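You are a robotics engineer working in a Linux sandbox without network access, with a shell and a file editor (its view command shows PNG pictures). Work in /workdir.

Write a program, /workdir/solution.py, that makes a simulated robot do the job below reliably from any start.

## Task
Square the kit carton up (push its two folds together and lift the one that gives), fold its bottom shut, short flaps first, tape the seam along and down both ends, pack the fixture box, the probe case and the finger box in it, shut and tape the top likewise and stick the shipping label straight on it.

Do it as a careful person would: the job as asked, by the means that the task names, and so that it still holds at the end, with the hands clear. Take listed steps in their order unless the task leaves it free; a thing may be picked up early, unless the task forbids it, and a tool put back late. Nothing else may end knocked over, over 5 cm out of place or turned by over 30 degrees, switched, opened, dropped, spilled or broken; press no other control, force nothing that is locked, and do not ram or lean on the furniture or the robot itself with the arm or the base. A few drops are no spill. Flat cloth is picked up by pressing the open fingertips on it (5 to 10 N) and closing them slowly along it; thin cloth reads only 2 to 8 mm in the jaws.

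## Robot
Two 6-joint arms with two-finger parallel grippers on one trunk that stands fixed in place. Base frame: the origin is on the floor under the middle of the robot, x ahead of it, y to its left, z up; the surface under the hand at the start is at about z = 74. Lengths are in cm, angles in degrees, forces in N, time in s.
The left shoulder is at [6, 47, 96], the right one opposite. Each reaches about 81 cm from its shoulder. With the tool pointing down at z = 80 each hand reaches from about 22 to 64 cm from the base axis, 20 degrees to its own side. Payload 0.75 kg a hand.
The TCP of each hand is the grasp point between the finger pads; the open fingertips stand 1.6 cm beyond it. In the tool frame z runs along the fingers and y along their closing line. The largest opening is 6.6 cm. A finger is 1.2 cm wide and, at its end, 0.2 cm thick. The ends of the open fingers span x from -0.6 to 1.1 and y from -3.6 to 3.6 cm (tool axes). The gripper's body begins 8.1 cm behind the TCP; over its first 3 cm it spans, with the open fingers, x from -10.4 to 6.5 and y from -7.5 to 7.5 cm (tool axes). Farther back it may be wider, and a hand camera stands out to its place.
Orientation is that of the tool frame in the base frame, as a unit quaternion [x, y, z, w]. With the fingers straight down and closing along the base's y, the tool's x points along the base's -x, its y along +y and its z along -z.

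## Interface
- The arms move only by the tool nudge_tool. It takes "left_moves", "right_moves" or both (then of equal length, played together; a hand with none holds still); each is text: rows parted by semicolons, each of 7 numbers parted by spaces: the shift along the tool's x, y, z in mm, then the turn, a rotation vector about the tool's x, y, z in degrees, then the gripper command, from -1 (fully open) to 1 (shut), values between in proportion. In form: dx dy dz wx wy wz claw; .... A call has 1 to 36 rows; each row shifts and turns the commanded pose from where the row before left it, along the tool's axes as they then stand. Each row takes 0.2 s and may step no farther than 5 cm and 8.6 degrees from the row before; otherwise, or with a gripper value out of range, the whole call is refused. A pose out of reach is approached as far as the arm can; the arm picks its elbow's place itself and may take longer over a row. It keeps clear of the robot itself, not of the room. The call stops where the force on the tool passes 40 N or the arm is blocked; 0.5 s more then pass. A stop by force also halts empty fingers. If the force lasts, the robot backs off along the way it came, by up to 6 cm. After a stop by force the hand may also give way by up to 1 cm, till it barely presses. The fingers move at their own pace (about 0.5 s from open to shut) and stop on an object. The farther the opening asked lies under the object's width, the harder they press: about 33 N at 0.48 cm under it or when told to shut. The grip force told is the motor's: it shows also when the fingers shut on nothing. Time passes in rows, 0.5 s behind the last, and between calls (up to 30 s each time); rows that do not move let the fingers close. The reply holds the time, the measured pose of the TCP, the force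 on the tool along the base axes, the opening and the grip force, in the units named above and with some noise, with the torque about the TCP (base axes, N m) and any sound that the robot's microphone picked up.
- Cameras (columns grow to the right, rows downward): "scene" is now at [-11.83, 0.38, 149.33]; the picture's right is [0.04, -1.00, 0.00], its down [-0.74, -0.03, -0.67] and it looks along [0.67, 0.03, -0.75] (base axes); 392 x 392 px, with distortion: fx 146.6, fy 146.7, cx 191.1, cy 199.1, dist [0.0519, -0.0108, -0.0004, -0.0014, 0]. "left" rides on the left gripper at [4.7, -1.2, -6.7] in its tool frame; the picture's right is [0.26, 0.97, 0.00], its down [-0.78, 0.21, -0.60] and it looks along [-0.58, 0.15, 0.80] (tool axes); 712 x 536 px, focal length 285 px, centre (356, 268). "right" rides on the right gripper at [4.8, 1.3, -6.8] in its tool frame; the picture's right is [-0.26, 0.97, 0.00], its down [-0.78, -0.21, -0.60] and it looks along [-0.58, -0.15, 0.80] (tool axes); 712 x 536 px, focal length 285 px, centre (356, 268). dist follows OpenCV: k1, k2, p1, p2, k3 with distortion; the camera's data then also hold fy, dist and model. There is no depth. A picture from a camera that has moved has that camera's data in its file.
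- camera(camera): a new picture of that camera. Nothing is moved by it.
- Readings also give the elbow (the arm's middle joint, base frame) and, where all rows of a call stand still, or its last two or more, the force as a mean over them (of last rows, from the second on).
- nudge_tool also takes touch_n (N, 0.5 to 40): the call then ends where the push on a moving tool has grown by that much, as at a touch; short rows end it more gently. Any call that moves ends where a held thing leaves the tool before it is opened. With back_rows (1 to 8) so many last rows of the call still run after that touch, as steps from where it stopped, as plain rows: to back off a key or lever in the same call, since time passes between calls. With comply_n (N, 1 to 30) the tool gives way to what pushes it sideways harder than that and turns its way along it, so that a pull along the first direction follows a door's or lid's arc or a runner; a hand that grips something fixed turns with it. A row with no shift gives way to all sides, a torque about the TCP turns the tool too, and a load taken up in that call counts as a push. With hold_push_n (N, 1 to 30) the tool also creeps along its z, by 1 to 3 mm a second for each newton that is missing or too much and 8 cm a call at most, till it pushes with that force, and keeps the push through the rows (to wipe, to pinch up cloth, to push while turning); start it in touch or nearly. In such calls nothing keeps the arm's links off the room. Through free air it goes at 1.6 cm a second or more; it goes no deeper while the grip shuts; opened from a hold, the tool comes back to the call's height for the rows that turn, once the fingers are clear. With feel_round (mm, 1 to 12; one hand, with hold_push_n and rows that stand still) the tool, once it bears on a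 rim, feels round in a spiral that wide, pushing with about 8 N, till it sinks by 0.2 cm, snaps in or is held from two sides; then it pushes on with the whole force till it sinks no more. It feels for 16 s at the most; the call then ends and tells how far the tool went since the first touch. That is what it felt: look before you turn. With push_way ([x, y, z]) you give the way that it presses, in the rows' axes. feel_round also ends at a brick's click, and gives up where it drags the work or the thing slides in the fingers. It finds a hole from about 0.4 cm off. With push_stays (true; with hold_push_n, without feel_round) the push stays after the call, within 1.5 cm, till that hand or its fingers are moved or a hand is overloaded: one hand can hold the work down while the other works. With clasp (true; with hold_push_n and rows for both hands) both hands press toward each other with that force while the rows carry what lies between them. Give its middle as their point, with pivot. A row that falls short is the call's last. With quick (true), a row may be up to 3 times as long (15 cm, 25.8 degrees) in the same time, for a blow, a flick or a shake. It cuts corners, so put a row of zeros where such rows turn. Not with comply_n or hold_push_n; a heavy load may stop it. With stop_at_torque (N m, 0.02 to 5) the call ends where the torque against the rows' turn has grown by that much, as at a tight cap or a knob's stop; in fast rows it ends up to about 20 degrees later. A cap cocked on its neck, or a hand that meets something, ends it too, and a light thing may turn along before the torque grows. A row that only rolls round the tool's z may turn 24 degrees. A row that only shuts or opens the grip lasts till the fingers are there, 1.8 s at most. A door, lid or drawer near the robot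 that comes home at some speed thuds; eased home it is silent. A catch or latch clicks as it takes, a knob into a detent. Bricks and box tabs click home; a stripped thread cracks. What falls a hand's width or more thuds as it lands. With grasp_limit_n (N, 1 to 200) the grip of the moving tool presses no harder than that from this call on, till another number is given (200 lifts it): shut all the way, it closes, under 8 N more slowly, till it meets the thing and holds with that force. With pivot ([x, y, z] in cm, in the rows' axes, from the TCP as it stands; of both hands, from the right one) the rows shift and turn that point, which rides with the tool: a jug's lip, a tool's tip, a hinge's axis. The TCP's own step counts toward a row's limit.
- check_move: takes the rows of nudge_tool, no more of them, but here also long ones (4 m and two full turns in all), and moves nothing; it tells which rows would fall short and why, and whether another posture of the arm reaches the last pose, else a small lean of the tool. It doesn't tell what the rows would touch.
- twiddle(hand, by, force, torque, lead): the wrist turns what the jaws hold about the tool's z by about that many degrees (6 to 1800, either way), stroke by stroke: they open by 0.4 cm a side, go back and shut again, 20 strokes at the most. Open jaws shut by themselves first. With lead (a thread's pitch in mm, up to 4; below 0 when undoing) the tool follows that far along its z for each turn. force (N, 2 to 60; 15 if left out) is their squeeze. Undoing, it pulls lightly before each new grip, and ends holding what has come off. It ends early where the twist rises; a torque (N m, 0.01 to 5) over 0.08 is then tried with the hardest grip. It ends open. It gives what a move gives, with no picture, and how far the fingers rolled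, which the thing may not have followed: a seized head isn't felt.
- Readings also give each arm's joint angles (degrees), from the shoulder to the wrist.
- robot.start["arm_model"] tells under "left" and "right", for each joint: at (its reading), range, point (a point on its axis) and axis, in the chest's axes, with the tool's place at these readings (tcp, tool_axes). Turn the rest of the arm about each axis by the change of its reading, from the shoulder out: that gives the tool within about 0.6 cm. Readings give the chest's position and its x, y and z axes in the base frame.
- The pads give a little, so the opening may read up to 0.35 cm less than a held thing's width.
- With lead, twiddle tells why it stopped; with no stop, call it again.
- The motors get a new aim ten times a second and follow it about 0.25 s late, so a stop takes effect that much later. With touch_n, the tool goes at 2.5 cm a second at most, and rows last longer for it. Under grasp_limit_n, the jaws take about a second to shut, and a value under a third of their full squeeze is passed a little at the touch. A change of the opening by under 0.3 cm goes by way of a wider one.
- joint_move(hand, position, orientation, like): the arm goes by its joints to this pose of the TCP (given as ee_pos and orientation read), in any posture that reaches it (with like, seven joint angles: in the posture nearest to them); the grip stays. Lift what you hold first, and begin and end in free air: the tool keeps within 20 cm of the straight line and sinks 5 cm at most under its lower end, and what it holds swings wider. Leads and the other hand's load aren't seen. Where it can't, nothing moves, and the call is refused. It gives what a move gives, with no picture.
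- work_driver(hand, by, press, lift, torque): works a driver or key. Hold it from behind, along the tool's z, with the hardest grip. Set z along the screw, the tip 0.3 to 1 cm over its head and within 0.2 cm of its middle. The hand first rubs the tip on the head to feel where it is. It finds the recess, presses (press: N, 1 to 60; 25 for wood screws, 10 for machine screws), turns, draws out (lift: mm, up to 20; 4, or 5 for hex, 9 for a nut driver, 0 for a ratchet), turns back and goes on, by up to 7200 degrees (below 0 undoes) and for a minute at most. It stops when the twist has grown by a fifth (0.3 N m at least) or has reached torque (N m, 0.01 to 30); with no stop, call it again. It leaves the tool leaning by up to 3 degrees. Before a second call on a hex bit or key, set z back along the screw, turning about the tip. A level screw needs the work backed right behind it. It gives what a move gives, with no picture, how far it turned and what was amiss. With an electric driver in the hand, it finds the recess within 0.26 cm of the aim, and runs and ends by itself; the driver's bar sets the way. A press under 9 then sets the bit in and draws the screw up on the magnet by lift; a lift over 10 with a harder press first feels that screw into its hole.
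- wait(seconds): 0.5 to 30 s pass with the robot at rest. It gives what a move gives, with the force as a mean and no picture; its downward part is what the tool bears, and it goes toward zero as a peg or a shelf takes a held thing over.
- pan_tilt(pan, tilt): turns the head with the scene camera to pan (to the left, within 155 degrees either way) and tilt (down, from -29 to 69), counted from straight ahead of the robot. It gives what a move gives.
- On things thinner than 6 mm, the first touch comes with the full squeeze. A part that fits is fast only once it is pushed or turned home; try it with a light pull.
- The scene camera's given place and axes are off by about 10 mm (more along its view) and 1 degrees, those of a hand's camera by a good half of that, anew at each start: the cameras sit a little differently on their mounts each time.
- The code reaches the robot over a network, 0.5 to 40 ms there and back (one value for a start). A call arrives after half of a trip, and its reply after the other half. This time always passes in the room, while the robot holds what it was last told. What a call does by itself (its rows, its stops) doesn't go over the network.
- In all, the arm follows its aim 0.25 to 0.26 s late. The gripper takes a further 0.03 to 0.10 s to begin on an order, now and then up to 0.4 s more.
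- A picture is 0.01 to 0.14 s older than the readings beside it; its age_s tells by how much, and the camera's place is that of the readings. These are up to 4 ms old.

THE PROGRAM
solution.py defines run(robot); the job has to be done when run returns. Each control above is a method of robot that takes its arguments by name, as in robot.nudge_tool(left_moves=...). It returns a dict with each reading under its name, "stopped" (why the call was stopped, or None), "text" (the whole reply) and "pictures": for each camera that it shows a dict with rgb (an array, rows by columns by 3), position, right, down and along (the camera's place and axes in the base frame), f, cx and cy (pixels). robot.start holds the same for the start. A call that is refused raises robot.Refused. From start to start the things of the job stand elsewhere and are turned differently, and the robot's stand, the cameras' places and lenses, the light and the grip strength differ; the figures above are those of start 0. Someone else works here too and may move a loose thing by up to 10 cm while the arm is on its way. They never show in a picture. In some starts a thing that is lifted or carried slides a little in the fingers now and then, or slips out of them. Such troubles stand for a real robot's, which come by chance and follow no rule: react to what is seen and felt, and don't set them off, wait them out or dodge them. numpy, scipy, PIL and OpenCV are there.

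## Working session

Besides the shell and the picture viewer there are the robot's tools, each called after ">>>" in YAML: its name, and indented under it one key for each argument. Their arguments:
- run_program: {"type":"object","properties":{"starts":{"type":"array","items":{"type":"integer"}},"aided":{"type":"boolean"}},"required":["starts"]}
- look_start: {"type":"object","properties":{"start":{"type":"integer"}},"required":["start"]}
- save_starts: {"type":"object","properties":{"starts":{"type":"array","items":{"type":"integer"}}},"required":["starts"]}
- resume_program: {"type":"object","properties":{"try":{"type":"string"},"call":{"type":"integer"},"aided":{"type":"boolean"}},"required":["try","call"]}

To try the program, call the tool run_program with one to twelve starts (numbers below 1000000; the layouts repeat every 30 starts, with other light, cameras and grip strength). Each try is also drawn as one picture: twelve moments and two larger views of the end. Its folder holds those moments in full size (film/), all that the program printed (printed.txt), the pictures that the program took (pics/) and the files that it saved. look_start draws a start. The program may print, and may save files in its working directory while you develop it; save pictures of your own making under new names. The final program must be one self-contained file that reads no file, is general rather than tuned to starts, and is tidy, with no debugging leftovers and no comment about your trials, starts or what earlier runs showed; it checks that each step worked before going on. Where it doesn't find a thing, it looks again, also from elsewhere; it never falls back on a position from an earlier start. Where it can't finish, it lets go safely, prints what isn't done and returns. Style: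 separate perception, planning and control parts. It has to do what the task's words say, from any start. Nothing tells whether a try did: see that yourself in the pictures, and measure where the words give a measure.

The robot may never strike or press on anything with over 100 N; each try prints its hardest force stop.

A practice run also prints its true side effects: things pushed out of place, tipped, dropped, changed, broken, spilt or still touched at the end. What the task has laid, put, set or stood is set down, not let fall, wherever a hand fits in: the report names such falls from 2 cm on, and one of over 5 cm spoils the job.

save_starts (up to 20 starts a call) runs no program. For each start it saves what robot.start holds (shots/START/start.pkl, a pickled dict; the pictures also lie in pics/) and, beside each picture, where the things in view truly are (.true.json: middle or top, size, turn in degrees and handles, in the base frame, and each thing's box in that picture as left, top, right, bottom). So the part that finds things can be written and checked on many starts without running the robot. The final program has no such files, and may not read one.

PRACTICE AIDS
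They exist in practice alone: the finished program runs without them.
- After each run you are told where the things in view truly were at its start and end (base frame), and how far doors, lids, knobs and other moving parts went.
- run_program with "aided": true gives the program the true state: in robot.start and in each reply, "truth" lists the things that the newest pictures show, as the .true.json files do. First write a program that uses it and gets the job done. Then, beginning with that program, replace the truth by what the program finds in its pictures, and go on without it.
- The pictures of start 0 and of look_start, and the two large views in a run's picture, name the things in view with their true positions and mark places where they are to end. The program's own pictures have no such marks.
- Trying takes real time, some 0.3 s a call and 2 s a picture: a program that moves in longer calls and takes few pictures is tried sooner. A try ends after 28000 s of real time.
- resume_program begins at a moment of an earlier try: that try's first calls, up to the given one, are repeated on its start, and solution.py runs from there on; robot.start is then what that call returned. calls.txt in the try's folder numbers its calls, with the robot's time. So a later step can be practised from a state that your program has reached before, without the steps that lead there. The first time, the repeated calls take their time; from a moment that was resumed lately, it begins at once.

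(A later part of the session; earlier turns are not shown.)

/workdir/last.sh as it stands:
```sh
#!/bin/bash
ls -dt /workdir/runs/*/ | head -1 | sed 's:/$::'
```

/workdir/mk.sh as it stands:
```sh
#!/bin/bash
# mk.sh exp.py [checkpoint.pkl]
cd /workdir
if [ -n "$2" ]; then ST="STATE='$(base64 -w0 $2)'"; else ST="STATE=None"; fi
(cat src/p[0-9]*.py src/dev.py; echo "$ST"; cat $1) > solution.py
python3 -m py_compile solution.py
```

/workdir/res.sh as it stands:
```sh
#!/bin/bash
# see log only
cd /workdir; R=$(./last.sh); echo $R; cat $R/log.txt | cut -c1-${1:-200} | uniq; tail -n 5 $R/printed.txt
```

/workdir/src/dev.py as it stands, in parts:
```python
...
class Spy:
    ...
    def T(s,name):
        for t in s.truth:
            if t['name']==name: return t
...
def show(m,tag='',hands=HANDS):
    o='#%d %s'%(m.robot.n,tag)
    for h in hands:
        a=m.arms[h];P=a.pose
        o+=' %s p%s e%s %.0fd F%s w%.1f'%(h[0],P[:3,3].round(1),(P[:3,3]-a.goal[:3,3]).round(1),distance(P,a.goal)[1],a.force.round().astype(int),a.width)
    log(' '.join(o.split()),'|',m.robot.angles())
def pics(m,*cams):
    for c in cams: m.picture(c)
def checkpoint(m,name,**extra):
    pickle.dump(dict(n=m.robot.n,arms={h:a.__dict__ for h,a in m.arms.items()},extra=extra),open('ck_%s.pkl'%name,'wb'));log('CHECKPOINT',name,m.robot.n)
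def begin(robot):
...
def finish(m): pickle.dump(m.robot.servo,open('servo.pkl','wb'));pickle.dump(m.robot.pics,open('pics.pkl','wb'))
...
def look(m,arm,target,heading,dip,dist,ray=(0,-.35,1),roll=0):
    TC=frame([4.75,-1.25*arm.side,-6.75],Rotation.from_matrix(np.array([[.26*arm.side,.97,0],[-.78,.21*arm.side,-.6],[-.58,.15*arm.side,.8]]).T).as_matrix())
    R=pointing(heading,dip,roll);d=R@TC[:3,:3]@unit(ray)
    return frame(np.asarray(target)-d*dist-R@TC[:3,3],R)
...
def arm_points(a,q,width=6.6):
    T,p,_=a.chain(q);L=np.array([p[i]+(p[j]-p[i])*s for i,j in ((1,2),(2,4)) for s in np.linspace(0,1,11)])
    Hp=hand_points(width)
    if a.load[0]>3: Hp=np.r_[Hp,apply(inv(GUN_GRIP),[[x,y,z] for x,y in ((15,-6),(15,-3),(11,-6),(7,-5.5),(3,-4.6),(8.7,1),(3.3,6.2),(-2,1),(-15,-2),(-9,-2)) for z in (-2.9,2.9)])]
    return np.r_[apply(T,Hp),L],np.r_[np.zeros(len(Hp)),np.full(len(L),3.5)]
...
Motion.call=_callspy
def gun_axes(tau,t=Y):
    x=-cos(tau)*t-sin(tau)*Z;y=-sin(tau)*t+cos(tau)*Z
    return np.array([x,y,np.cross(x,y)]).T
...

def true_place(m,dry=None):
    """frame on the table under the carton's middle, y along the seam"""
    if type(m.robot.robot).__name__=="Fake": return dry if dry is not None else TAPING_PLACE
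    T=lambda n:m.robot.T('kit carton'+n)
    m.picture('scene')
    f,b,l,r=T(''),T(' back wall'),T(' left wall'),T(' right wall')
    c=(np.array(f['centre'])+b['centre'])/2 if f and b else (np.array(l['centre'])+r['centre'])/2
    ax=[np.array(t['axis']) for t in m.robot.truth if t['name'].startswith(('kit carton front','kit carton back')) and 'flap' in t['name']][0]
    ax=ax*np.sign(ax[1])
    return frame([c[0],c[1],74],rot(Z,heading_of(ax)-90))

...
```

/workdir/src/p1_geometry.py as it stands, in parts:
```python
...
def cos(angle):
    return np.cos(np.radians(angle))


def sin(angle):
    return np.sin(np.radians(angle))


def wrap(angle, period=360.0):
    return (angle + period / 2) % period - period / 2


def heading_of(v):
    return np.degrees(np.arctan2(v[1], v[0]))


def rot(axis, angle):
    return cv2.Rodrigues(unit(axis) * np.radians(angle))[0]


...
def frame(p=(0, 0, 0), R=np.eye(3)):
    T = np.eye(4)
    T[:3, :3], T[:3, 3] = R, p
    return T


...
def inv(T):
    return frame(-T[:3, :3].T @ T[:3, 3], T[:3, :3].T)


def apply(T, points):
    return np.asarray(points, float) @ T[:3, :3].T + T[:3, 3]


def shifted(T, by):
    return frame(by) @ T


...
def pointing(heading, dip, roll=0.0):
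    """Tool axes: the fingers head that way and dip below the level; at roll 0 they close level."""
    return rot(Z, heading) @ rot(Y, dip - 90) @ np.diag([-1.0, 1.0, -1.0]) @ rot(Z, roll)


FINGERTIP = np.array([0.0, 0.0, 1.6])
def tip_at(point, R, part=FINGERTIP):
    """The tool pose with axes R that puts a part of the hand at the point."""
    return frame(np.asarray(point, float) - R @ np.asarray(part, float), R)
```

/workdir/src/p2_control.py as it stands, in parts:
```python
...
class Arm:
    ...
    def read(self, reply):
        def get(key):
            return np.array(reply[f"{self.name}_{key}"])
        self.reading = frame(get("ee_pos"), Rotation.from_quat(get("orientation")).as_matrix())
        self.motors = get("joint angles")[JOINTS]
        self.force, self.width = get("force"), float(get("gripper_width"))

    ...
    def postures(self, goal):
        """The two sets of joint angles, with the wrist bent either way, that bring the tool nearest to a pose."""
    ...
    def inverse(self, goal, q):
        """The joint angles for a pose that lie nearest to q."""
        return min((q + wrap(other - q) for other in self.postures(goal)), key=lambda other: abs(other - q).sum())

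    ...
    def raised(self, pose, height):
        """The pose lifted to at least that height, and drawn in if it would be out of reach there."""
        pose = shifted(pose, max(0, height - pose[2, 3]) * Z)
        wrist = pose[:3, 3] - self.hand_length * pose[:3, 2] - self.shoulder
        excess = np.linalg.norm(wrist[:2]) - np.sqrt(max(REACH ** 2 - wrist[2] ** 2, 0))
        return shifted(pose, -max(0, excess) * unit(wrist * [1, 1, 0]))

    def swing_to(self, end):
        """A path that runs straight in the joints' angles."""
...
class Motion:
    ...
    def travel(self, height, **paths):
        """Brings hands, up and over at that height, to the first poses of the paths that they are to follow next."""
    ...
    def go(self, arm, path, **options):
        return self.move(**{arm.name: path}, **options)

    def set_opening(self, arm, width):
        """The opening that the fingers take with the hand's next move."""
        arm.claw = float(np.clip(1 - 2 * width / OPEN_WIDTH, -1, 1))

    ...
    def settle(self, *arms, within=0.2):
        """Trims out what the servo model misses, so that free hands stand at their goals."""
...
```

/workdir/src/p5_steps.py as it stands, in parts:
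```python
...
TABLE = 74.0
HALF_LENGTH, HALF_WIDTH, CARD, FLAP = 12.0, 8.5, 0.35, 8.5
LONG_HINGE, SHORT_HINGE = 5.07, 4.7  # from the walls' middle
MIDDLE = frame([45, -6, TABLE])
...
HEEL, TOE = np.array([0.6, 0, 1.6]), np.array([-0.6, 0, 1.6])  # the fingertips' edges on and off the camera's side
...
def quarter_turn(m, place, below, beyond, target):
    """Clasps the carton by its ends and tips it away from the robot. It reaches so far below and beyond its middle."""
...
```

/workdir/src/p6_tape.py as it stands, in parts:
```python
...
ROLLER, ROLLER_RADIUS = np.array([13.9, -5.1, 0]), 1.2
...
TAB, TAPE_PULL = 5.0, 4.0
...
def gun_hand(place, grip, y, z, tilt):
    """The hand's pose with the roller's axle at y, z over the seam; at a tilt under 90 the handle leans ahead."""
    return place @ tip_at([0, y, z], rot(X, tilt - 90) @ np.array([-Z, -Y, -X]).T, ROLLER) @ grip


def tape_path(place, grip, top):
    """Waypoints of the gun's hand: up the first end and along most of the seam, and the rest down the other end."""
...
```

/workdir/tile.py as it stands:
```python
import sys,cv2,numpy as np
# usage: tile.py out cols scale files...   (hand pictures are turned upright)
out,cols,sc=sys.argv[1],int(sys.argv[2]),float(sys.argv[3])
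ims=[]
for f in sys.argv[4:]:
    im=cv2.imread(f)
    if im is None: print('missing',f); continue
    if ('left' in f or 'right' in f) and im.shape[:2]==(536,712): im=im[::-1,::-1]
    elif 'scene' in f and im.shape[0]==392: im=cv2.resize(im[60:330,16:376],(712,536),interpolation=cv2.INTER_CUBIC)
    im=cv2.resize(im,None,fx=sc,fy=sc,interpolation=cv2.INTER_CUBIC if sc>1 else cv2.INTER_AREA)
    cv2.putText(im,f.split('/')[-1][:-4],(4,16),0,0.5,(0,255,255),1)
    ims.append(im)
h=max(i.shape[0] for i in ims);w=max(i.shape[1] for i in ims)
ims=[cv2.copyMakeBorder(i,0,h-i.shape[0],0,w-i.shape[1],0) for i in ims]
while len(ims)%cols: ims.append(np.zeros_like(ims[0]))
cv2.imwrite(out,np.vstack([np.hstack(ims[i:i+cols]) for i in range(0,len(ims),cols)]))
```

>>> resume_program:
  try: "031_start0"
  call: 42
  aided: true

```text
start 0: the program ran to its end; ended at 181 s after 55 calls; force stops 0; side effects: pk carton back bottom is still touched; pk carton front bottom is still touched; pk gun is still touched; picture: runs/041_start0/film.png
truly, at the start (base frame, cm): kit carton middle [48.0, 3.5, 74.2], turned -90.0 degrees; fixture box middle [37.5, 27.2, 76.2], turned -162.0 degrees; kit carton inside top [43.5, 3.5, 82.8], turned -90.0 degrees; probe case middle [48.6, 27.9, 75.4], turned -80.0 degrees; finger box middle [35.8, -29.9, 75.7], turned -81.0 degrees; shipping label middle [60.7, 31.7, 81.5], turned -107.0 degrees; kit carton back bottom flap middle [38.6, -13.5, 75.2], turned to 0.0 degrees (shut 90.0, open 0.0); kit carton back wall middle [48.0, -13.5, 75.2], turned to 178.0 degrees (shut 90.0, open 0.0); kit carton front bottom flap middle [38.6, 3.5, 74.2], turned to 0.0 degrees (shut 90.0, open 0.0); kit carton left bottom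 flap middle [39.0, 7.0, 74.9], turned to 0.0 degrees (shut 90.0, open 0.0); kit carton left wall middle [48.0, 7.0, 74.9], turned to 2.0 degrees (shut 90.0, open 0.0); kit carton back top flap middle [57.4, -13.5, 75.2], turned to 0.0 degrees (shut 90.0, open 0.0); label feeder middle [63.2, 30.9, 77.7], turned -107.0 degrees; kit carton left top flap middle [57.0, 7.0, 74.9], turned to 0.0 degrees (shut 90.0, open 0.0); kit carton front top flap middle [57.4, 3.5, 74.2], turned to 0.0 degrees (shut 90.0, open 0.0); red tape gun middle [51.6, -42.4, 76.9], turned 26.0 degrees
truly, at the end (base frame, cm): kit carton middle [34.1, -10.5, 87.6], turned -70.0 degrees; fixture box middle [37.5, 27.2, 76.2], turned -162.0 degrees; kit carton inside top [42.2, -7.5, 92.1], turned -70.0 degrees; probe case middle [48.6, 27.9, 75.4], turned -80.0 degrees; finger box middle [35.8, -29.9, 75.7], turned -81.0 degrees; shipping label middle [60.7, 31.7, 81.5], turned -107.0 degrees; kit carton left bottom flap middle [39.5, -0.4, 92.1], turned to 92.4 degrees (shut 90.0, open 0.0); red tape gun middle [44.0, -12.9, 106.7], turned 116.0 degrees; kit carton left wall middle [38.2, 3.7, 87.6], turned to 87.7 degrees (shut 90.0, open 0.0); kit carton front bottom flap middle [38.2, -9.0, 92.7], turned to 90.3 degrees (shut 90.0, open 0.0); kit carton back bottom flap middle [46.6, -6.6, 92.7], turned to 90.4 degrees (shut 90.0, open 0.0); kit carton back wall middle [50.6, -5.1, 87.6], turned to 92.3 degrees (shut 90.0, open 0.0); kit carton left top flap middle [38.2, 3.7, 78.6], turned to 0.0 degrees (shut 90.0, open 0.0); kit carton front top flap middle [34.1, -10.4, 78.3], turned to 0.7 degrees (shut 90.0, open 0.0); label feeder middle [63.2, 30.9, 77.7], turned -107.0 degrees
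truly, parts that move: kit carton back bottom flap turns from 90 (shut) to 0 (open) degrees: 0 at the start, -3.2 to 90.4 on the way, 90.4 at the end; kit carton back wall turns from 90 (shut) to 0 (open) degrees: 178 at the start, 87.9 to 178 on the way, 92.3 at the end; kit carton front bottom flap turns from 90 (shut) to 0 (open) degrees: 0 at the start, -1.4 to 90.3 on the way, 90.3 at the end; kit carton left bottom flap turns from 90 (shut) to 0 (open) degrees: 0 at the start, 0 to 172 on the way, 92.4 at the end; kit carton left wall turns from 90 (shut) to 0 (open) degrees: 2 at the start, 2 to 92.1 on the way, 87.7 at the end; kit carton back top flap turns from 90 (shut) to 0 (open) degrees: 0 at the start, -1.2 to 2.1 on the way, -1.2 at the end; kit carton left top flap turns from 90 (shut) to 0 (open) degrees: 0 at the start, 0 to 0 on the way, 0 at the end; kit carton front top flap turns from 90 (shut) to 0 (open) degrees: 0 at the start, -3.6 to 0.7 on the way, 0.7 at the end
```

```bash
cd /workdir; ./res.sh 260 | sed 's/bb=90.[0-9] //; s/fb=90.[0-9] //; s/lw=87.7 //'; python3 tile.py v/a.png 3 0.8 $(ls $(./last.sh)/pics/*left.png) $(ls $(./last.sh)/pics/*scene.png | tail -1)
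```

```text
/workdir/runs/041_start0
   AUDIT #45 right margin 8 at [   3.   35.   84. -120.  -97.  105.] step 2
#52 bent l p[44.5 8.7 87.9] e[ 0. 0.8 -0.3] 2d F[-6 -2 -1] w6.6 r p[ 45.2 -20.8 88. ] e[ 0.1 -0.7 -0.2] 1d F[-6 4 -1] w6.6 | bb=-1.4 fb=-1.4 lb=172.0 lw=85.6 rb=172.0 c[37.0, -6.0, 87.9] y-86 t90
#54 freed l p[42.4 4.3 94.3] e[ 0.3 -0.1 0.1] 1d F[-4 12 2] w6.6 r p[ 47.4 -16.4 94.2] e[-0.1 0.2 0. ] 0d F[ -3 -12 0] w6.6 | bb=-1.4 fb=-1.4 lb=93.1 lw=92.1 rb=92.5 c[37.1, -6.6, 87.7] y-88 t90
#56 short l p[36.2 7. 98.3] e[-0. 0.1 -0.1] 0d F[ 4 -6 1] w6.6 r p[ 45.8 -24.8 98.4] e[-0. 0. -0.1] 0d F[8 4 0] w6.6 | bb=-1.4 fb=-1.4 ft=0.7 lb=92.4 rb=92.4 c[33.6, -10.9, 87.6] y-72 t90
   AUDIT #65 arms 3.5 apart
#65 near l p[ 48.5 -4. 100.5] e[ 0.1 0.1 -0. ] 0d F[-9 8 -3] w6.6 r p[39. -9.7 94.6] e[-0.5 0.1 -0. ] 1d F[-3 0 14] w6.6 | bb=1.4 bt=1.4 ft=-2.9 lb=92.4 rb=92.4 c[34.4, -10.3, 87.6] y-71 t90
   AUDIT #66 arms 3.6 apart
   AUDIT #67 arms 3.5 apart
#67 far l p[39.1 1.3 94.5] e[ 0.3 0.9 -0.1] 1d F[ 2 5 29] w6.6 r p[39. -9.7 94.5] e[-0.5 0.2 -0.1] 1d F[ 0 3 20] w6.6 | lb=92.4 rb=92.4 c[34.2, -10.3, 87.6] y-70 t90
#68 long l p[39.1 1.3 94.5] e[ 0.3 0.8 -0.1] 1d F[ 0 5 29] w6.6 r p[ 39.4 -16.3 102.6] e[-0. -0.1 -0. ] 0d F[3 6 1] w6.6 | bt=-0.7 lb=92.4 rb=92.4 c[34.2, -10.4, 87.6] y-70 t90
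CHECKPOINT o 68
[42.45 -7.75] 19.88516511385545
#78 tipped r p[ 49.1 -42.8 82.1] e[-0.1 0.1 -0. ] 0d F[ 2 0 -2] w2.2 | bt=-0.9 lb=92.4 rb=92.4 c[34.1, -10.4, 87.6] y-70 t90 t[50.6, -38.8, 80.6] y62 t64
#79 raised r p[ 49. -42.7 99.9] e[-0.2 0.2 -0.1] 1d F[ 0 -1 -8] w2.2 | bt=-0.9 lb=92.4 rb=92.4 c[34.1, -10.4, 87.6] y-70 t90 t[50.5, -38.7, 98.3] y63 t65
    [[59.0, -25.0, 103.0], [46.0, -52.0, 102.0], [50.0, -34.0, 94.0]] 0.39
    [[57.0, -21.0, 102.0], [49.0, -50.0, 106.0], [50.0, -34.0, 95.0]] 0.29
    [[55.0, -20.0, 101.0], [50.0, -48.0, 110.0], [50.0, -34.0, 96.0]] 0.23
    [[53.0, -19.0, 100.0], [52.0, -46.0, 113.0], [50.0, -34.0, 97.0]] 0.17
    [[51.0, -18.0, 98.0], [52.0, -43.0, 116.0], [51.0, -35.0, 98.0]] 0.12
    [[50.0, -19.0, 97.0], [53.0, -39.0, 119.0], [51.0, -35.0, 100.0]] 0.07
    [[49.0, -20.0, 95.0], [52.0, -36.0, 121.0], [51.0, -35.0, 101.0]] 0.04
    [[49.0, -22.0, 94.0], [51.0, -32.0, 123.0], [52.0, -35.0, 103.0]] 0.02
    [[49.0, -24.0, 94.0], [50.0, -29.0, 124.0], [52.0, -35.0, 105.0]] 0.0
#84 up r p[ 49.6 -27.4 113.8] e[ 0.1 -0.1 0.1] 0d F[-4 -2 -4] w2.2 | bt=-1.0 lb=92.4 rb=92.4 c[34.1, -10.4, 87.6] y-70 t90 t[50.5, -29.2, 109.8] y-62 t91
     q [ 49.  22.  91.  27.  33. -41.] [  27.  -10.  125. -163.   26.  -21.]
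   in hand: pivot 1.0 shift [-0.41 -0.04 -0.15] yaw -62.0
CHECKPOINT t 86
#87 ready r p[ 48.3 -24.2 106.4] e[ 0. -0. 0.1] 0d F[ 1 -2 -1] w2.2 | lb=92.4 rb=92.4 c[34.1, -10.4, 87.6] y-70 t90 t[49.1, -26.0, 102.5] y-78 t89
#88 f0 r p[ 47.5 -22.2 106.4] e[-0. 0.1 0.1] 0d F[-4 -8 -4] w2.2 | lb=92.4 rb=92.4 c[34.1, -10.4, 87.6] y-70 t90 t[48.3, -24.1, 102.5] y-75 t89
   #89 ! heard: rip
#89 f1 r p[ 47.6 -22.1 107.8] e[-0. 0.2 1. ] 1d F[ 1 -4 -9] w2.2 | lb=92.4 rb=92.4 c[34.1, -10.4, 87.6] y-70 t90 t[48.4, -24.0, 103.8] y-60 t91
#90 f2 r p[ 47.3 -21.7 112.5] e[-0.3 0.6 1.2] 2d F[ 0 0 -8] w2.2 | bt=-1.0 lb=92.4 rb=92.4 c[34.1, -10.4, 87.6] y-70 t90 t[48.2, -23.5, 108.5] y-51 t91
#91 f3 r p[ 47.6 -22.3 112.6] e[-0.3 0.9 0.7] 2d F[ 0 2 -7] w2.2 | bt=-1.0 lb=92.4 rb=92.4 c[34.1, -10.4, 87.6] y-70 t90 t[48.4, -23.9, 108.5] y-43 t90
#92 f4 r p[ 47.8 -22.8 112.6] e[-0.3 1.2 0.4] 2d F[ 4 3 -8] w2.2 | bt=-1.1 lb=92.4 rb=92.4 c[34.1, -10.4, 87.6] y-70 t90 t[48.5, -24.1, 108.4] y114 t90
   #93 ! heard: rip
#93 f5 r p[ 47.9 -23.6 111.8] e[-0.4 0.9 -0.1] 2d F[2 3 3] w2.2 | bt=-1.1 lb=92.4 rb=92.4 c[34.1, -10.4, 87.6] y-70 t90 t[48.4, -24.6, 107.4] y118 t89
   #94 ! heard: rip
#94 f6 r p[ 47.8 -23.2 111.1] e[-0.3 0.5 -0.3] 2d F[ 2 -1 8] w2.2 | bt=-1.2 ft=0.6 lb=92.4 rb=92.4 c[34.1, -10.5, 87.6] y-70 t90 t[48.1, -23.9, 106.7] y116 t89
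   #95 ! heard: rip, rip, rip
#95 f7 r p[ 43.8 -12.2 111.1] e[-0.4 0.9 -0.3] 2d F[-1 -5 4] w2.2 | bt=-1.2 ft=0.7 lb=92.4 rb=92.4 c[34.1, -10.5, 87.6] y-70 t90 t[44.0, -12.9, 106.7] y116 t89
CHECKPOINT u 97
```

View /workdir/v/a.png

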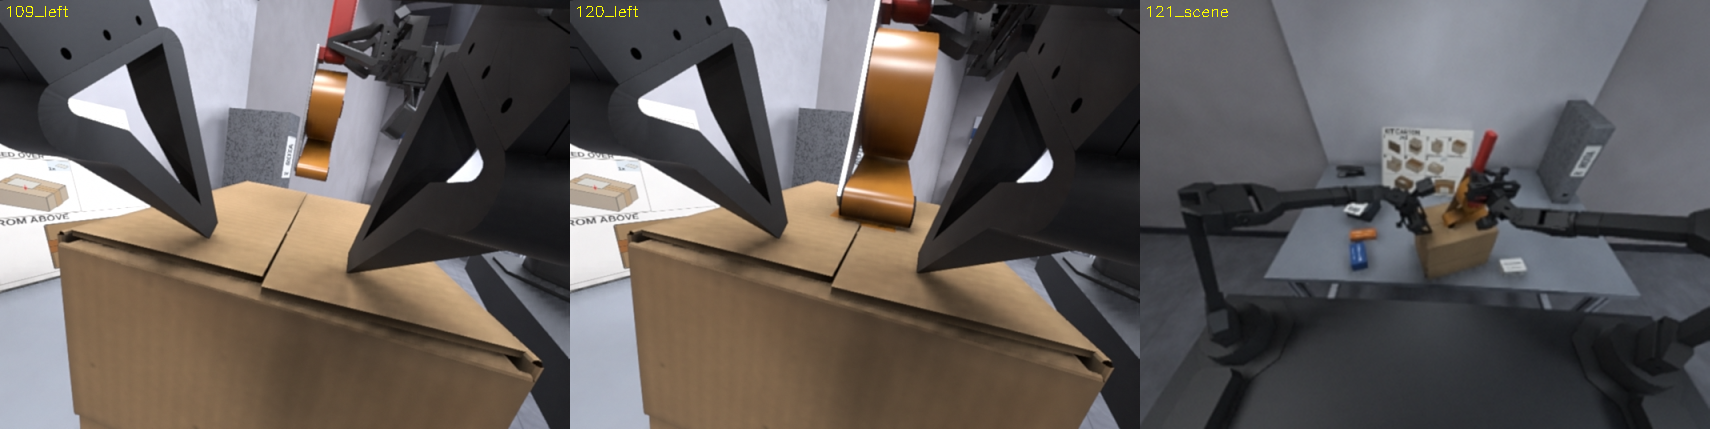

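```bash
cd /workdir
sed -i 's/^TAB, TAPE_PULL = .*/TAB, TAPE_PULL = 5.0, 1.5/' src/p6_tape.py
cat > src/e19.py <<'E'
def run(robot):
    m=begin(robot);L,R=m.left,m.right;m.robot.verbose='gun'
    P,grip,G=[m.extra[k] for k in ('P','grip','G')];H=FLAP+2*LONG_HINGE+CARD
    first,rest=tape_path(P,grip,H)
    m.go(R,first[-1])
    hold=P@tip_at([6.8,10.3,H],pointing(-140,48),HEEL)
    m.go(L,shifted(L.goal,2.5*Z),step=1);show(m,'L off');m.set_opening(L,0)
    m.go(L,shifted(hold,2.5*Z),step=1.5);m.go(L,(hold,-14*Z),step=.6,rest=1);show(m,'L on');pics(m,'left')
    for i,w in enumerate(rest): m.go(R,w,step=.6,turn=3);show(m,'r%d'%i,['right'])
    pics(m,'left');checkpoint(m,'v',grip=grip,P=P,G=G)
    for t in (52,58,64,70,76):
        blade=np.array([12.55,-2.7,0])-ROLLER;b=rot(X,t-90)@np.array([-Z,-Y,-X]).T@blade
        m.go(R,(gun_hand(P,grip,12.35+max(1.2,-b[1]),H-TAB,t),P[:3,:3]@[0,-5,0]),step=.5,turn=3,rest=1);show(m,'cut%d'%t,['right'])
        if 'snap' in m.reply['text']: break
    pics(m,'left')
    m.go(R,gun_hand(P,grip,16,H-TAB,t),step=.5);show(m,'off',['right']);pics(m,'left')
    m.go(R,gun_hand(P,grip,17,H+4,70),step=1);show(m,'off',['right']);pics(m,'left','scene')
    checkpoint(m,'w',grip=grip,P=P,G=G)
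    finish(m)
E
./mk.sh src/e19.py runs/041_start0/ck_u.pkl; python3 dry.py 0 | tail -32
```

```text
   AUDIT #103 arms 3.8 apart
   AUDIT #104 arms 3.8 apart
   AUDIT #105 arms 3.0 apart
   AUDIT #106 arms 2.3 apart
   AUDIT #107 arms 2.0 apart
   AUDIT #108 arms 1.0 apart
   AUDIT #110 arms 1.1 apart
   AUDIT #111 arms 2.6 apart
   AUDIT #112 arms 3.3 apart
   AUDIT #113 arms 3.6 apart
   AUDIT #114 arms 3.5 apart
   AUDIT #116 arms 3.5 apart
   AUDIT #118 arms 2.3 apart
```

>>> resume_program:
  try: "041_start0"
  call: 97
  aided: true

```text
start 0: the program ran to its end; ended at 209 s after 19 calls; force stops 0; side effects: pk carton back bottom is still touched; pk gun is still touched; picture: runs/042_start0/film.png
truly, at the start (base frame, cm): kit carton middle [48.0, 3.5, 74.2], turned -90.0 degrees; fixture box middle [37.5, 27.2, 76.2], turned -162.0 degrees; kit carton inside top [43.5, 3.5, 82.8], turned -90.0 degrees; probe case middle [48.6, 27.9, 75.4], turned -80.0 degrees; finger box middle [35.8, -29.9, 75.7], turned -81.0 degrees; shipping label middle [60.7, 31.7, 81.5], turned -107.0 degrees; kit carton back bottom flap middle [38.6, -13.5, 75.2], turned to 0.0 degrees (shut 90.0, open 0.0); kit carton back wall middle [48.0, -13.5, 75.2], turned to 178.0 degrees (shut 90.0, open 0.0); kit carton front bottom flap middle [38.6, 3.5, 74.2], turned to 0.0 degrees (shut 90.0, open 0.0); kit carton left bottom flap middle [39.0, 7.0, 74.9], turned to 0.0 degrees (shut 90.0, open 0.0); kit carton left wall middle [48.0, 7.0, 74.9], turned to 2.0 degrees (shut 90.0, open 0.0); kit carton back top flap middle [57.4, -13.5, 75.2], turned to 0.0 degrees (shut 90.0, open 0.0); label feeder middle [63.2, 30.9, 77.7], turned -107.0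 degrees; kit carton left top flap middle [57.0, 7.0, 74.9], turned to 0.0 degrees (shut 90.0, open 0.0); kit carton front top flap middle [57.4, 3.5, 74.2], turned to 0.0 degrees (shut 90.0, open 0.0); red tape gun middle [51.6, -42.4, 76.9], turned 26.0 degrees
truly, at the end (base frame, cm): kit carton middle [34.2, -10.4, 87.7], turned -70.0 degrees; fixture box middle [37.5, 27.2, 76.2], turned -162.0 degrees; kit carton inside top [42.3, -7.5, 92.1], turned -70.0 degrees; probe case middle [48.6, 27.9, 75.4], turned -80.0 degrees; finger box middle [35.8, -29.9, 75.7], turned -81.0 degrees; shipping label middle [60.7, 31.7, 81.5], turned -107.0 degrees; red tape gun middle [36.5, 8.5, 111.7], turned -72.0 degrees; kit carton left bottom flap middle [39.6, -0.4, 92.1], turned to 92.4 degrees (shut 90.0, open 0.0); kit carton left wall middle [38.3, 3.7, 87.6], turned to 87.7 degrees (shut 90.0, open 0.0); kit carton back bottom flap middle [46.6, -6.6, 92.7], turned to 90.3 degrees (shut 90.0, open 0.0); kit carton back wall middle [50.7, -5.1, 87.6], turned to 92.3 degrees (shut 90.0, open 0.0); kit carton front bottom flap middle [38.2, -9.0, 92.7], turned to 90.3 degrees (shut 90.0, open 0.0); kit carton left top flap middle [38.3, 3.7, 78.6], turned to 0.0 degrees (shut 90.0, open 0.0); kit carton back top flap middle [50.8, -5.1, 78.3], turned to -0.8 degrees (shut 90.0, open 0.0); kit carton front top flap middle [34.2, -10.4, 78.3], turned to 0.3 degrees (shut 90.0, open 0.0); label feeder middle [63.2, 30.9, 77.7], turned -107.0 degrees
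truly, parts that move: kit carton back bottom flap turns from 90 (shut) to 0 (open) degrees: 0 at the start, -3.2 to 90.4 on the way, 90.3 at the end; kit carton back wall turns from 90 (shut) to 0 (open) degrees: 178 at the start, 87.9 to 178 on the way, 92.3 at the end; kit carton front bottom flap turns from 90 (shut) to 0 (open) degrees: 0 at the start, -1.4 to 90.3 on the way, 90.3 at the end; kit carton left bottom flap turns from 90 (shut) to 0 (open) degrees: 0 at the start, 0 to 172 on the way, 92.4 at the end; kit carton left wall turns from 90 (shut) to 0 (open) degrees: 2 at the start, 2 to 92.1 on the way, 87.7 at the end; kit carton back top flap turns from 90 (shut) to 0 (open) degrees: 0 at the start, -1.8 to 2.1 on the way, -0.8 at the end; kit carton left top flap turns from 90 (shut) to 0 (open) degrees: 0 at the start, 0 to 0 on the way, 0 at the end; kit carton front top flap turns from 90 (shut) to 0 (open) degrees: 0 at the start, -3.6 to 1.2 on the way, 0.3 at the end
```

```bash
cd /workdir; ./res.sh 260 | sed 's/bb=90.[0-9] //; s/fb=90.[0-9] //; s/lw=87.7 //'; python3 tile.py v/a.png 3 0.8 $(ls $(./last.sh)/pics/*.png)
```

```text
/workdir/runs/042_start0
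#99 L off l p[38.6 0.6 96.7] e[-0.2 0.1 -0.4] 1d F[ 0 0 -4] w6.6 r p[ 43.8 -12. 111.1] e[-0.5 1. -0.3] 2d F[-1 -1 5] w2.2 | bt=-1.8 ft=1.2 lb=92.4 rb=92.4 c[34.0, -10.5, 87.6] y-70 t90 t[44.0, -12.8, 106.8] y117 t89
#101 L on l p[45.7 5.2 94.4] e[ 0.1 0.5 -0.1] 1d F[ 4 -2 23] w0.0 r p[ 43.8 -12. 111.1] e[-0.4 1. -0.3] 2d F[0 0 4] w2.2 | bt=-1.6 lb=92.4 rb=92.4 c[34.0, -10.5, 87.6] y-70 t90 t[44.0, -12.8, 106.8] y116 t89
   AUDIT #103 arms 3.8 apart
   #103 ! heard: rip, rip
#103 r0 r p[ 40.5 -2.6 111.6] e[ 0. 0.2 -0.3] 1d F[-2 -7 2] w2.2 | bt=-0.8 lb=92.4 rb=92.4 c[34.2, -10.4, 87.6] y-70 t90 t[40.8, -3.8, 107.4] y115 t89
   AUDIT #104 arms 3.8 apart
#104 r1 r p[ 38.6 1.4 110.5] e[-0.7 0.9 -1.8] 3d F[-2 -6 -5] w2.2 | bt=-0.8 lb=92.4 rb=92.4 c[34.2, -10.4, 87.6] y-70 t90 t[38.9, -0.2, 106.4] y166 t88
   AUDIT #105 arms 3.0 apart
#105 r2 r p[ 37.7 5.4 111.4] e[ 0.1 0.1 -1.1] 1d F[-3 -8 -4] w2.2 | bt=-0.8 lb=92.4 rb=92.4 c[34.2, -10.4, 87.6] y-70 t90 t[38.3, 3.0, 107.8] y-75 t89
   AUDIT #106 arms 2.3 apart
#106 r3 r p[ 36.4 10. 110.7] e[ 0.7 -0.4 -0.3] 1d F[-2 -8 -3] w2.2 | bt=-0.8 lb=92.4 rb=92.4 c[34.2, -10.4, 87.6] y-70 t90 t[37.4, 6.8, 108.1] y-71 t90
   AUDIT #107 arms 2.0 apart
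#107 r4 r p[ 35.1 14.1 108.7] e[ 0.9 -0.6 0.5] 1d F[ -2 -11 -3] w2.2 | bt=-0.8 lb=92.4 rb=92.4 c[34.2, -10.4, 87.6] y-70 t90 t[36.2, 10.3, 107.0] y-70 t91
   AUDIT #108 arms 1.0 apart
   #108 ! heard: rip
#108 r5 r p[ 34.6 14.3 103.3] e[ 0.4 -0.3 0.1] 1d F[ 0 6 -2] w2.2 | bt=-0.8 lb=92.4 rb=92.4 c[34.2, -10.4, 87.6] y-70 t90 t[35.8, 10.6, 101.6] y-70 t90
CHECKPOINT v 109
   AUDIT #110 arms 1.1 apart
   #110 ! heard: snap
#110 cut52 r p[ 35.4 12.7 103.9] e[ 0.6 -0.1 -0.5] 1d F[ 0 17 -6] w2.2 | bt=-0.8 lb=92.4 rb=92.4 c[34.2, -10.4, 87.6] y-70 t90 t[36.4, 9.2, 101.7] y-71 t90
   AUDIT #112 arms 1.3 apart
#112 off r p[ 34.1 15.1 105.1] e[0.1 0. 0.7] 1d F[ -2 -12 -4] w2.2 | bt=-0.8 lb=92.4 rb=92.4 c[34.2, -10.4, 87.7] y-70 t90 t[35.1, 11.6, 102.9] y-70 t90
   AUDIT #114 arms 1.3 apart
#114 off r p[ 35.8 11.1 114.9] e[ 0.2 0.2 -0.3] 0d F[ 1 10 -4] w2.2 | bt=-0.8 lb=92.4 rb=92.4 c[34.2, -10.4, 87.7] y-70 t90 t[36.5, 8.5, 111.7] y-71 t90
CHECKPOINT w 116
```

View /workdir/v/a.png

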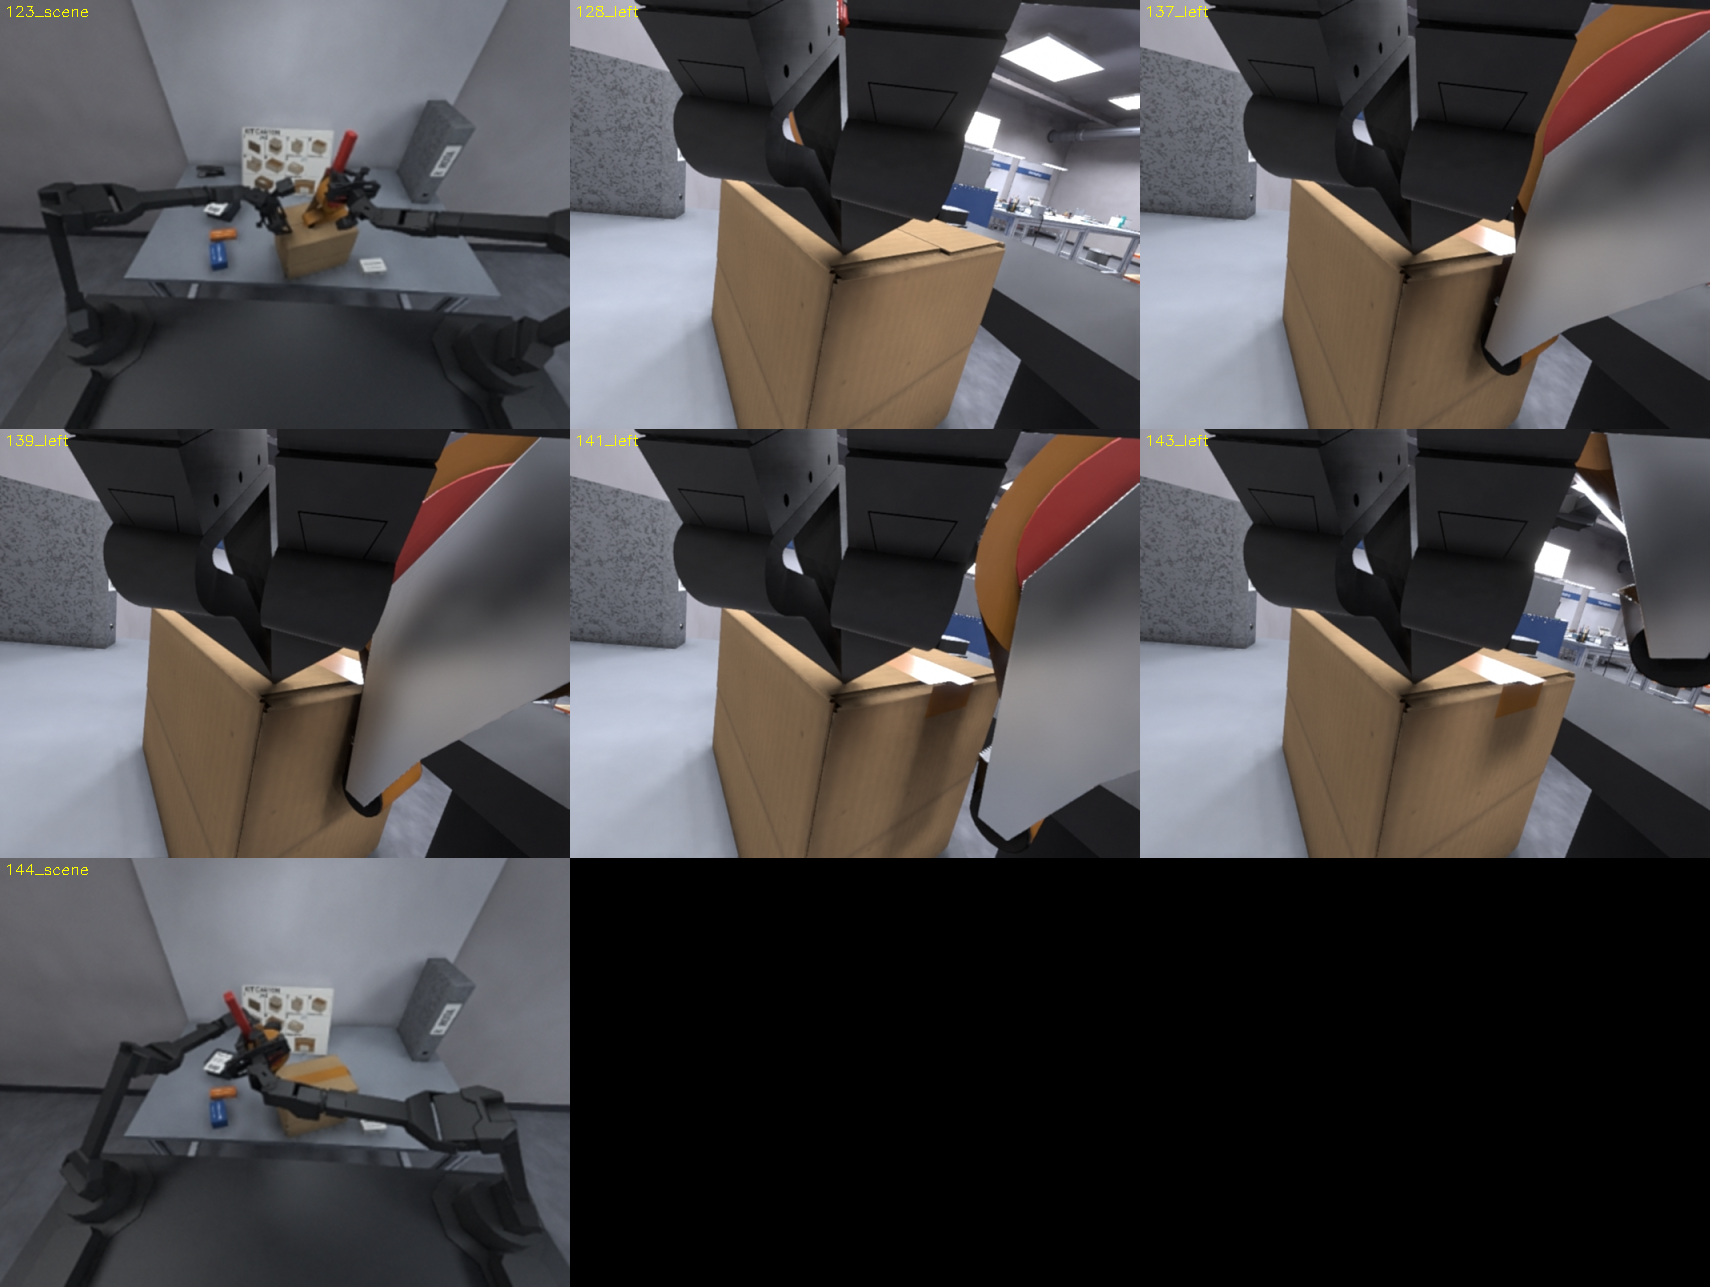

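```bash
cd /workdir
cat > src/p6_tape.py <<'E'


# The gun's frame: x to the nose, z along the roll's axle. It is held across the handle, next to the roll.
GUN_GRIP = frame([-4.6, -1.65, 0], pointing(0, 90))
GUN_WEIGHT, GUN_MASS_CENTRE = 3.3, np.array([2.0, 0, 0])
ROLLER, ROLLER_RADIUS, BLADE = np.array([13.9, -5.1, 0]), 1.2, np.array([12.55, -2.7, 0])
ROLL_RIM, PLATE_EDGE = np.array([3.3, 6.2, -2.4]), np.array([3.3, 2.1, -2.9])
TAB, TAPE_PULL = 5.0, 1.0


def tipping_path(arm, gun, grip):
    """Hand poses that roll the lying gun up on its rim; lifted flat, it would swivel in the jaws."""
    spot = apply(gun, ROLL_RIM)
    turn = wrap(heading_of(spot - arm.shoulder) + 48 - heading_of(gun[:3, 0]))
    path = []
    for share in np.linspace(0, 1, 9):
        pose = tip_at(spot, rot(Z, share * turn) @ gun[:3, :3] @ rot(X, -65 * share), ROLL_RIM)
        path.append(shifted(pose, (TABLE - apply(pose, [ROLL_RIM, PLATE_EDGE])[:, 2].min()) * Z) @ grip)
    return path


def gun_axes(tilt):
    """The gun nose down over the seam; at a tilt under 90 its handle leans ahead."""
    return rot(X, tilt - 90) @ np.array([-Z, -Y, -X]).T


def gun_hand(place, grip, y, z, tilt):
    """The hand's pose with the roller's axle at y, z."""
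    return place @ tip_at([0, y, z], gun_axes(tilt), ROLLER) @ grip


def take_gun(m, gun, place, top):
    """Picks the gun up and holds it nose down before the carton's right end."""
    arm = m.right
    path = tipping_path(arm, gun, GUN_GRIP)
    m.set_opening(arm, 4.5)
    m.travel(TABLE + 28, right=[shifted(path[0], 6 * Z), path[0]])
    m.go(arm, path[0], step=1)
    m.settle(arm)
    m.grip(arm, 0)
    arm.load, arm.contact = np.r_[GUN_WEIGHT, apply(inv(GUN_GRIP), GUN_MASS_CENTRE)], apply(inv(GUN_GRIP), ROLLER)
    m.go(arm, path[1:], step=1.5, turn=4)
    m.go(arm, arm.raised(arm.goal, TABLE + 26), step=2, turn=3)
    ready = min(arm.postures(gun_hand(place, GUN_GRIP, -19, top + 2, 85)), key=lambda q: q[3])
    m.go(arm, arm.swing_to(ready), step=2, turn=5)
    m.settle(arm)


def return_gun(m, gun, grip):
    arm = m.right
    path = tipping_path(arm, gun, grip)
    m.go(arm, arm.swing_to(arm.inverse(arm.raised(path[-1], TABLE + 26), arm.goal_angles)), step=2, turn=5)
    m.go(arm, shifted(path[-1], 1.5 * Z), step=2)
    m.go(arm, path[::-1], step=0.8, turn=4)
    arm.load, arm.contact = np.zeros(4), FINGERTIP
    m.grip(arm, 4.5)
    m.go(arm, shifted(arm.goal, 8 * Z), step=1.5)


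def lay_tape(m, place, grip, top):
    """Rolls the tape up the right end, along the seam and down the left end, and tips the blade in to cut it."""
    def at(y, z, slope, tilt, press, pull=TAPE_PULL, gap=0.0):
        normal, ahead = np.array([0, sin(slope), cos(slope)]), np.array([0, cos(slope), -sin(slope)])
        _, y, z = [0, y, z] + (ROLLER_RADIUS + gap) * normal
        return gun_hand(place, grip, y, z, tilt), place[:3, :3] @ (pull * ahead - press * normal)
    left, right = m.left, m.right
    end, first, last = HALF_LENGTH + CARD, top - TAB, top - TAB - 2.7
    m.go(right, at(-end, first, -90, 85, 0, 0, 2), step=1.5)
    m.settle(right)
    m.go(right, at(-end, first, -90, 85, 5, 0), step=0.5, rest=2)
    m.go(right, [at(-end, top - 0.5, -90, 85, 4), at(-end, top, -90, 85, 2), at(-end, top, -60, 88, 2, gap=0.2),
                 at(-end, top, -30, 92, 2, gap=0.2), at(-end, top, 0, 95, 3), at(-end + 1.5, top, 0, 97, 7),
                 at(1, top, 0, 97, 7)], step=0.5, turn=3)
    show(m, 'half')
    hold = place @ tip_at([6.8, 10.3, top], pointing(-145, 48), HEEL)
    m.go(left, shifted(left.goal, 2.5 * Z), step=1)
    m.set_opening(left, 0)
    m.go(left, shifted(hold, 2.5 * Z), step=1.5)
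    m.go(left, (hold, -14 * Z), step=0.6, rest=1)
    m.go(right, [at(end - 3, top, 0, 88, 7), at(end - 1, top, 0, 82, 5), at(end, top, 0, 78, 3), at(end, top, 30, 66, 3),
                 at(end, top, 60, 54, 3), at(end, top, 90, 42, 4), at(end, top - 2, 90, 40, 5), at(end, last, 90, 40, 5)],
         step=0.5, turn=3)
    show(m, 'down')
    for tilt in (52, 60, 68):
        gap = max(0, (gun_axes(tilt) @ (ROLLER - BLADE))[1] - ROLLER_RADIUS)
        m.go(right, at(end, last, 90, tilt, 5, gap=gap), step=0.5, turn=3, rest=1)
        if "snap" in m.reply["text"]:
            break
    m.go(right, [at(end, last, 90, tilt, 0, 0, 2.5), at(end, top + 4, 90, 75, 0, 0, 3)], step=1)
    m.go(right, gun_hand(place, grip, -19, top + 4, 85), step=2)
    m.go(left, shifted(left.goal, 4 * Z), step=1)
E
python3 - <<'E'
import re
s=open('/workdir/src/dev.py').read()
i=s.index('def gun_axes');j=s.index('def true_place')
s=s[:i]+s[j:]
s=s.replace(",(-15,-2),(-9,-2)) for z in (-2.9,2.9)])]",") for z in (-2.9,2.9)]+[[x,y,z] for x in (-15.3,-12,-9,-6) for y in (-2.7,-.6) for z in (-1.5,1.5)])]")
open('/workdir/src/dev.py','w').write(s)
E
cat > src/e20.py <<'E'
def run(robot):
    m=begin(robot);L,R=m.left,m.right;m.robot.verbose='gun'
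    P,grip,G=[m.extra[k] for k in ('P','grip','G')];H=FLAP+2*LONG_HINGE+CARD
    lay_tape(m,P,grip,H);show(m,'taped');return_gun(m,G,grip);pics(m,'scene');show(m,'back');m.robot.verbose=0
    checkpoint(m,'x',G=G)
    m.travel(100,right=look(m,R,apply(P,[0,-12,15]),80,30,22),left=look(m,L,apply(P,[0,12,15]),-60,30,22));pics(m,'left','right')
    P=true_place(m,P)
    quarter_turn(m,P,13.6,8.85,MIDDLE);show(m,'turn2');pics(m,'scene')
    Q=frame([38,0,74])
    quarter_turn(m,MIDDLE,8.85,5.45,Q);show(m,'turn3');pics(m,'scene')
    checkpoint(m,'y',G=G)
    finish(m)
E
./mk.sh src/e20.py runs/041_start0/ck_t.pkl; python3 dry.py 0 | tail -32
```

```text
   AUDIT #94 arms 3.6 apart
   AUDIT #95 arms 0.8 apart
   AUDIT #96 arms 0.9 apart
   AUDIT #97 arms 2.2 apart
   AUDIT #98 arms 3.2 apart
   AUDIT #99 arms 3.8 apart
   AUDIT #100 arms 3.0 apart
   AUDIT #101 arms 2.3 apart
   AUDIT #111 left margin 13 at [  46.  -13.  136.  103.   13. -110.] step 17
   AUDIT #114 left margin 13 at [  46.  -12.  137.  107.   13. -114.] step 21
```

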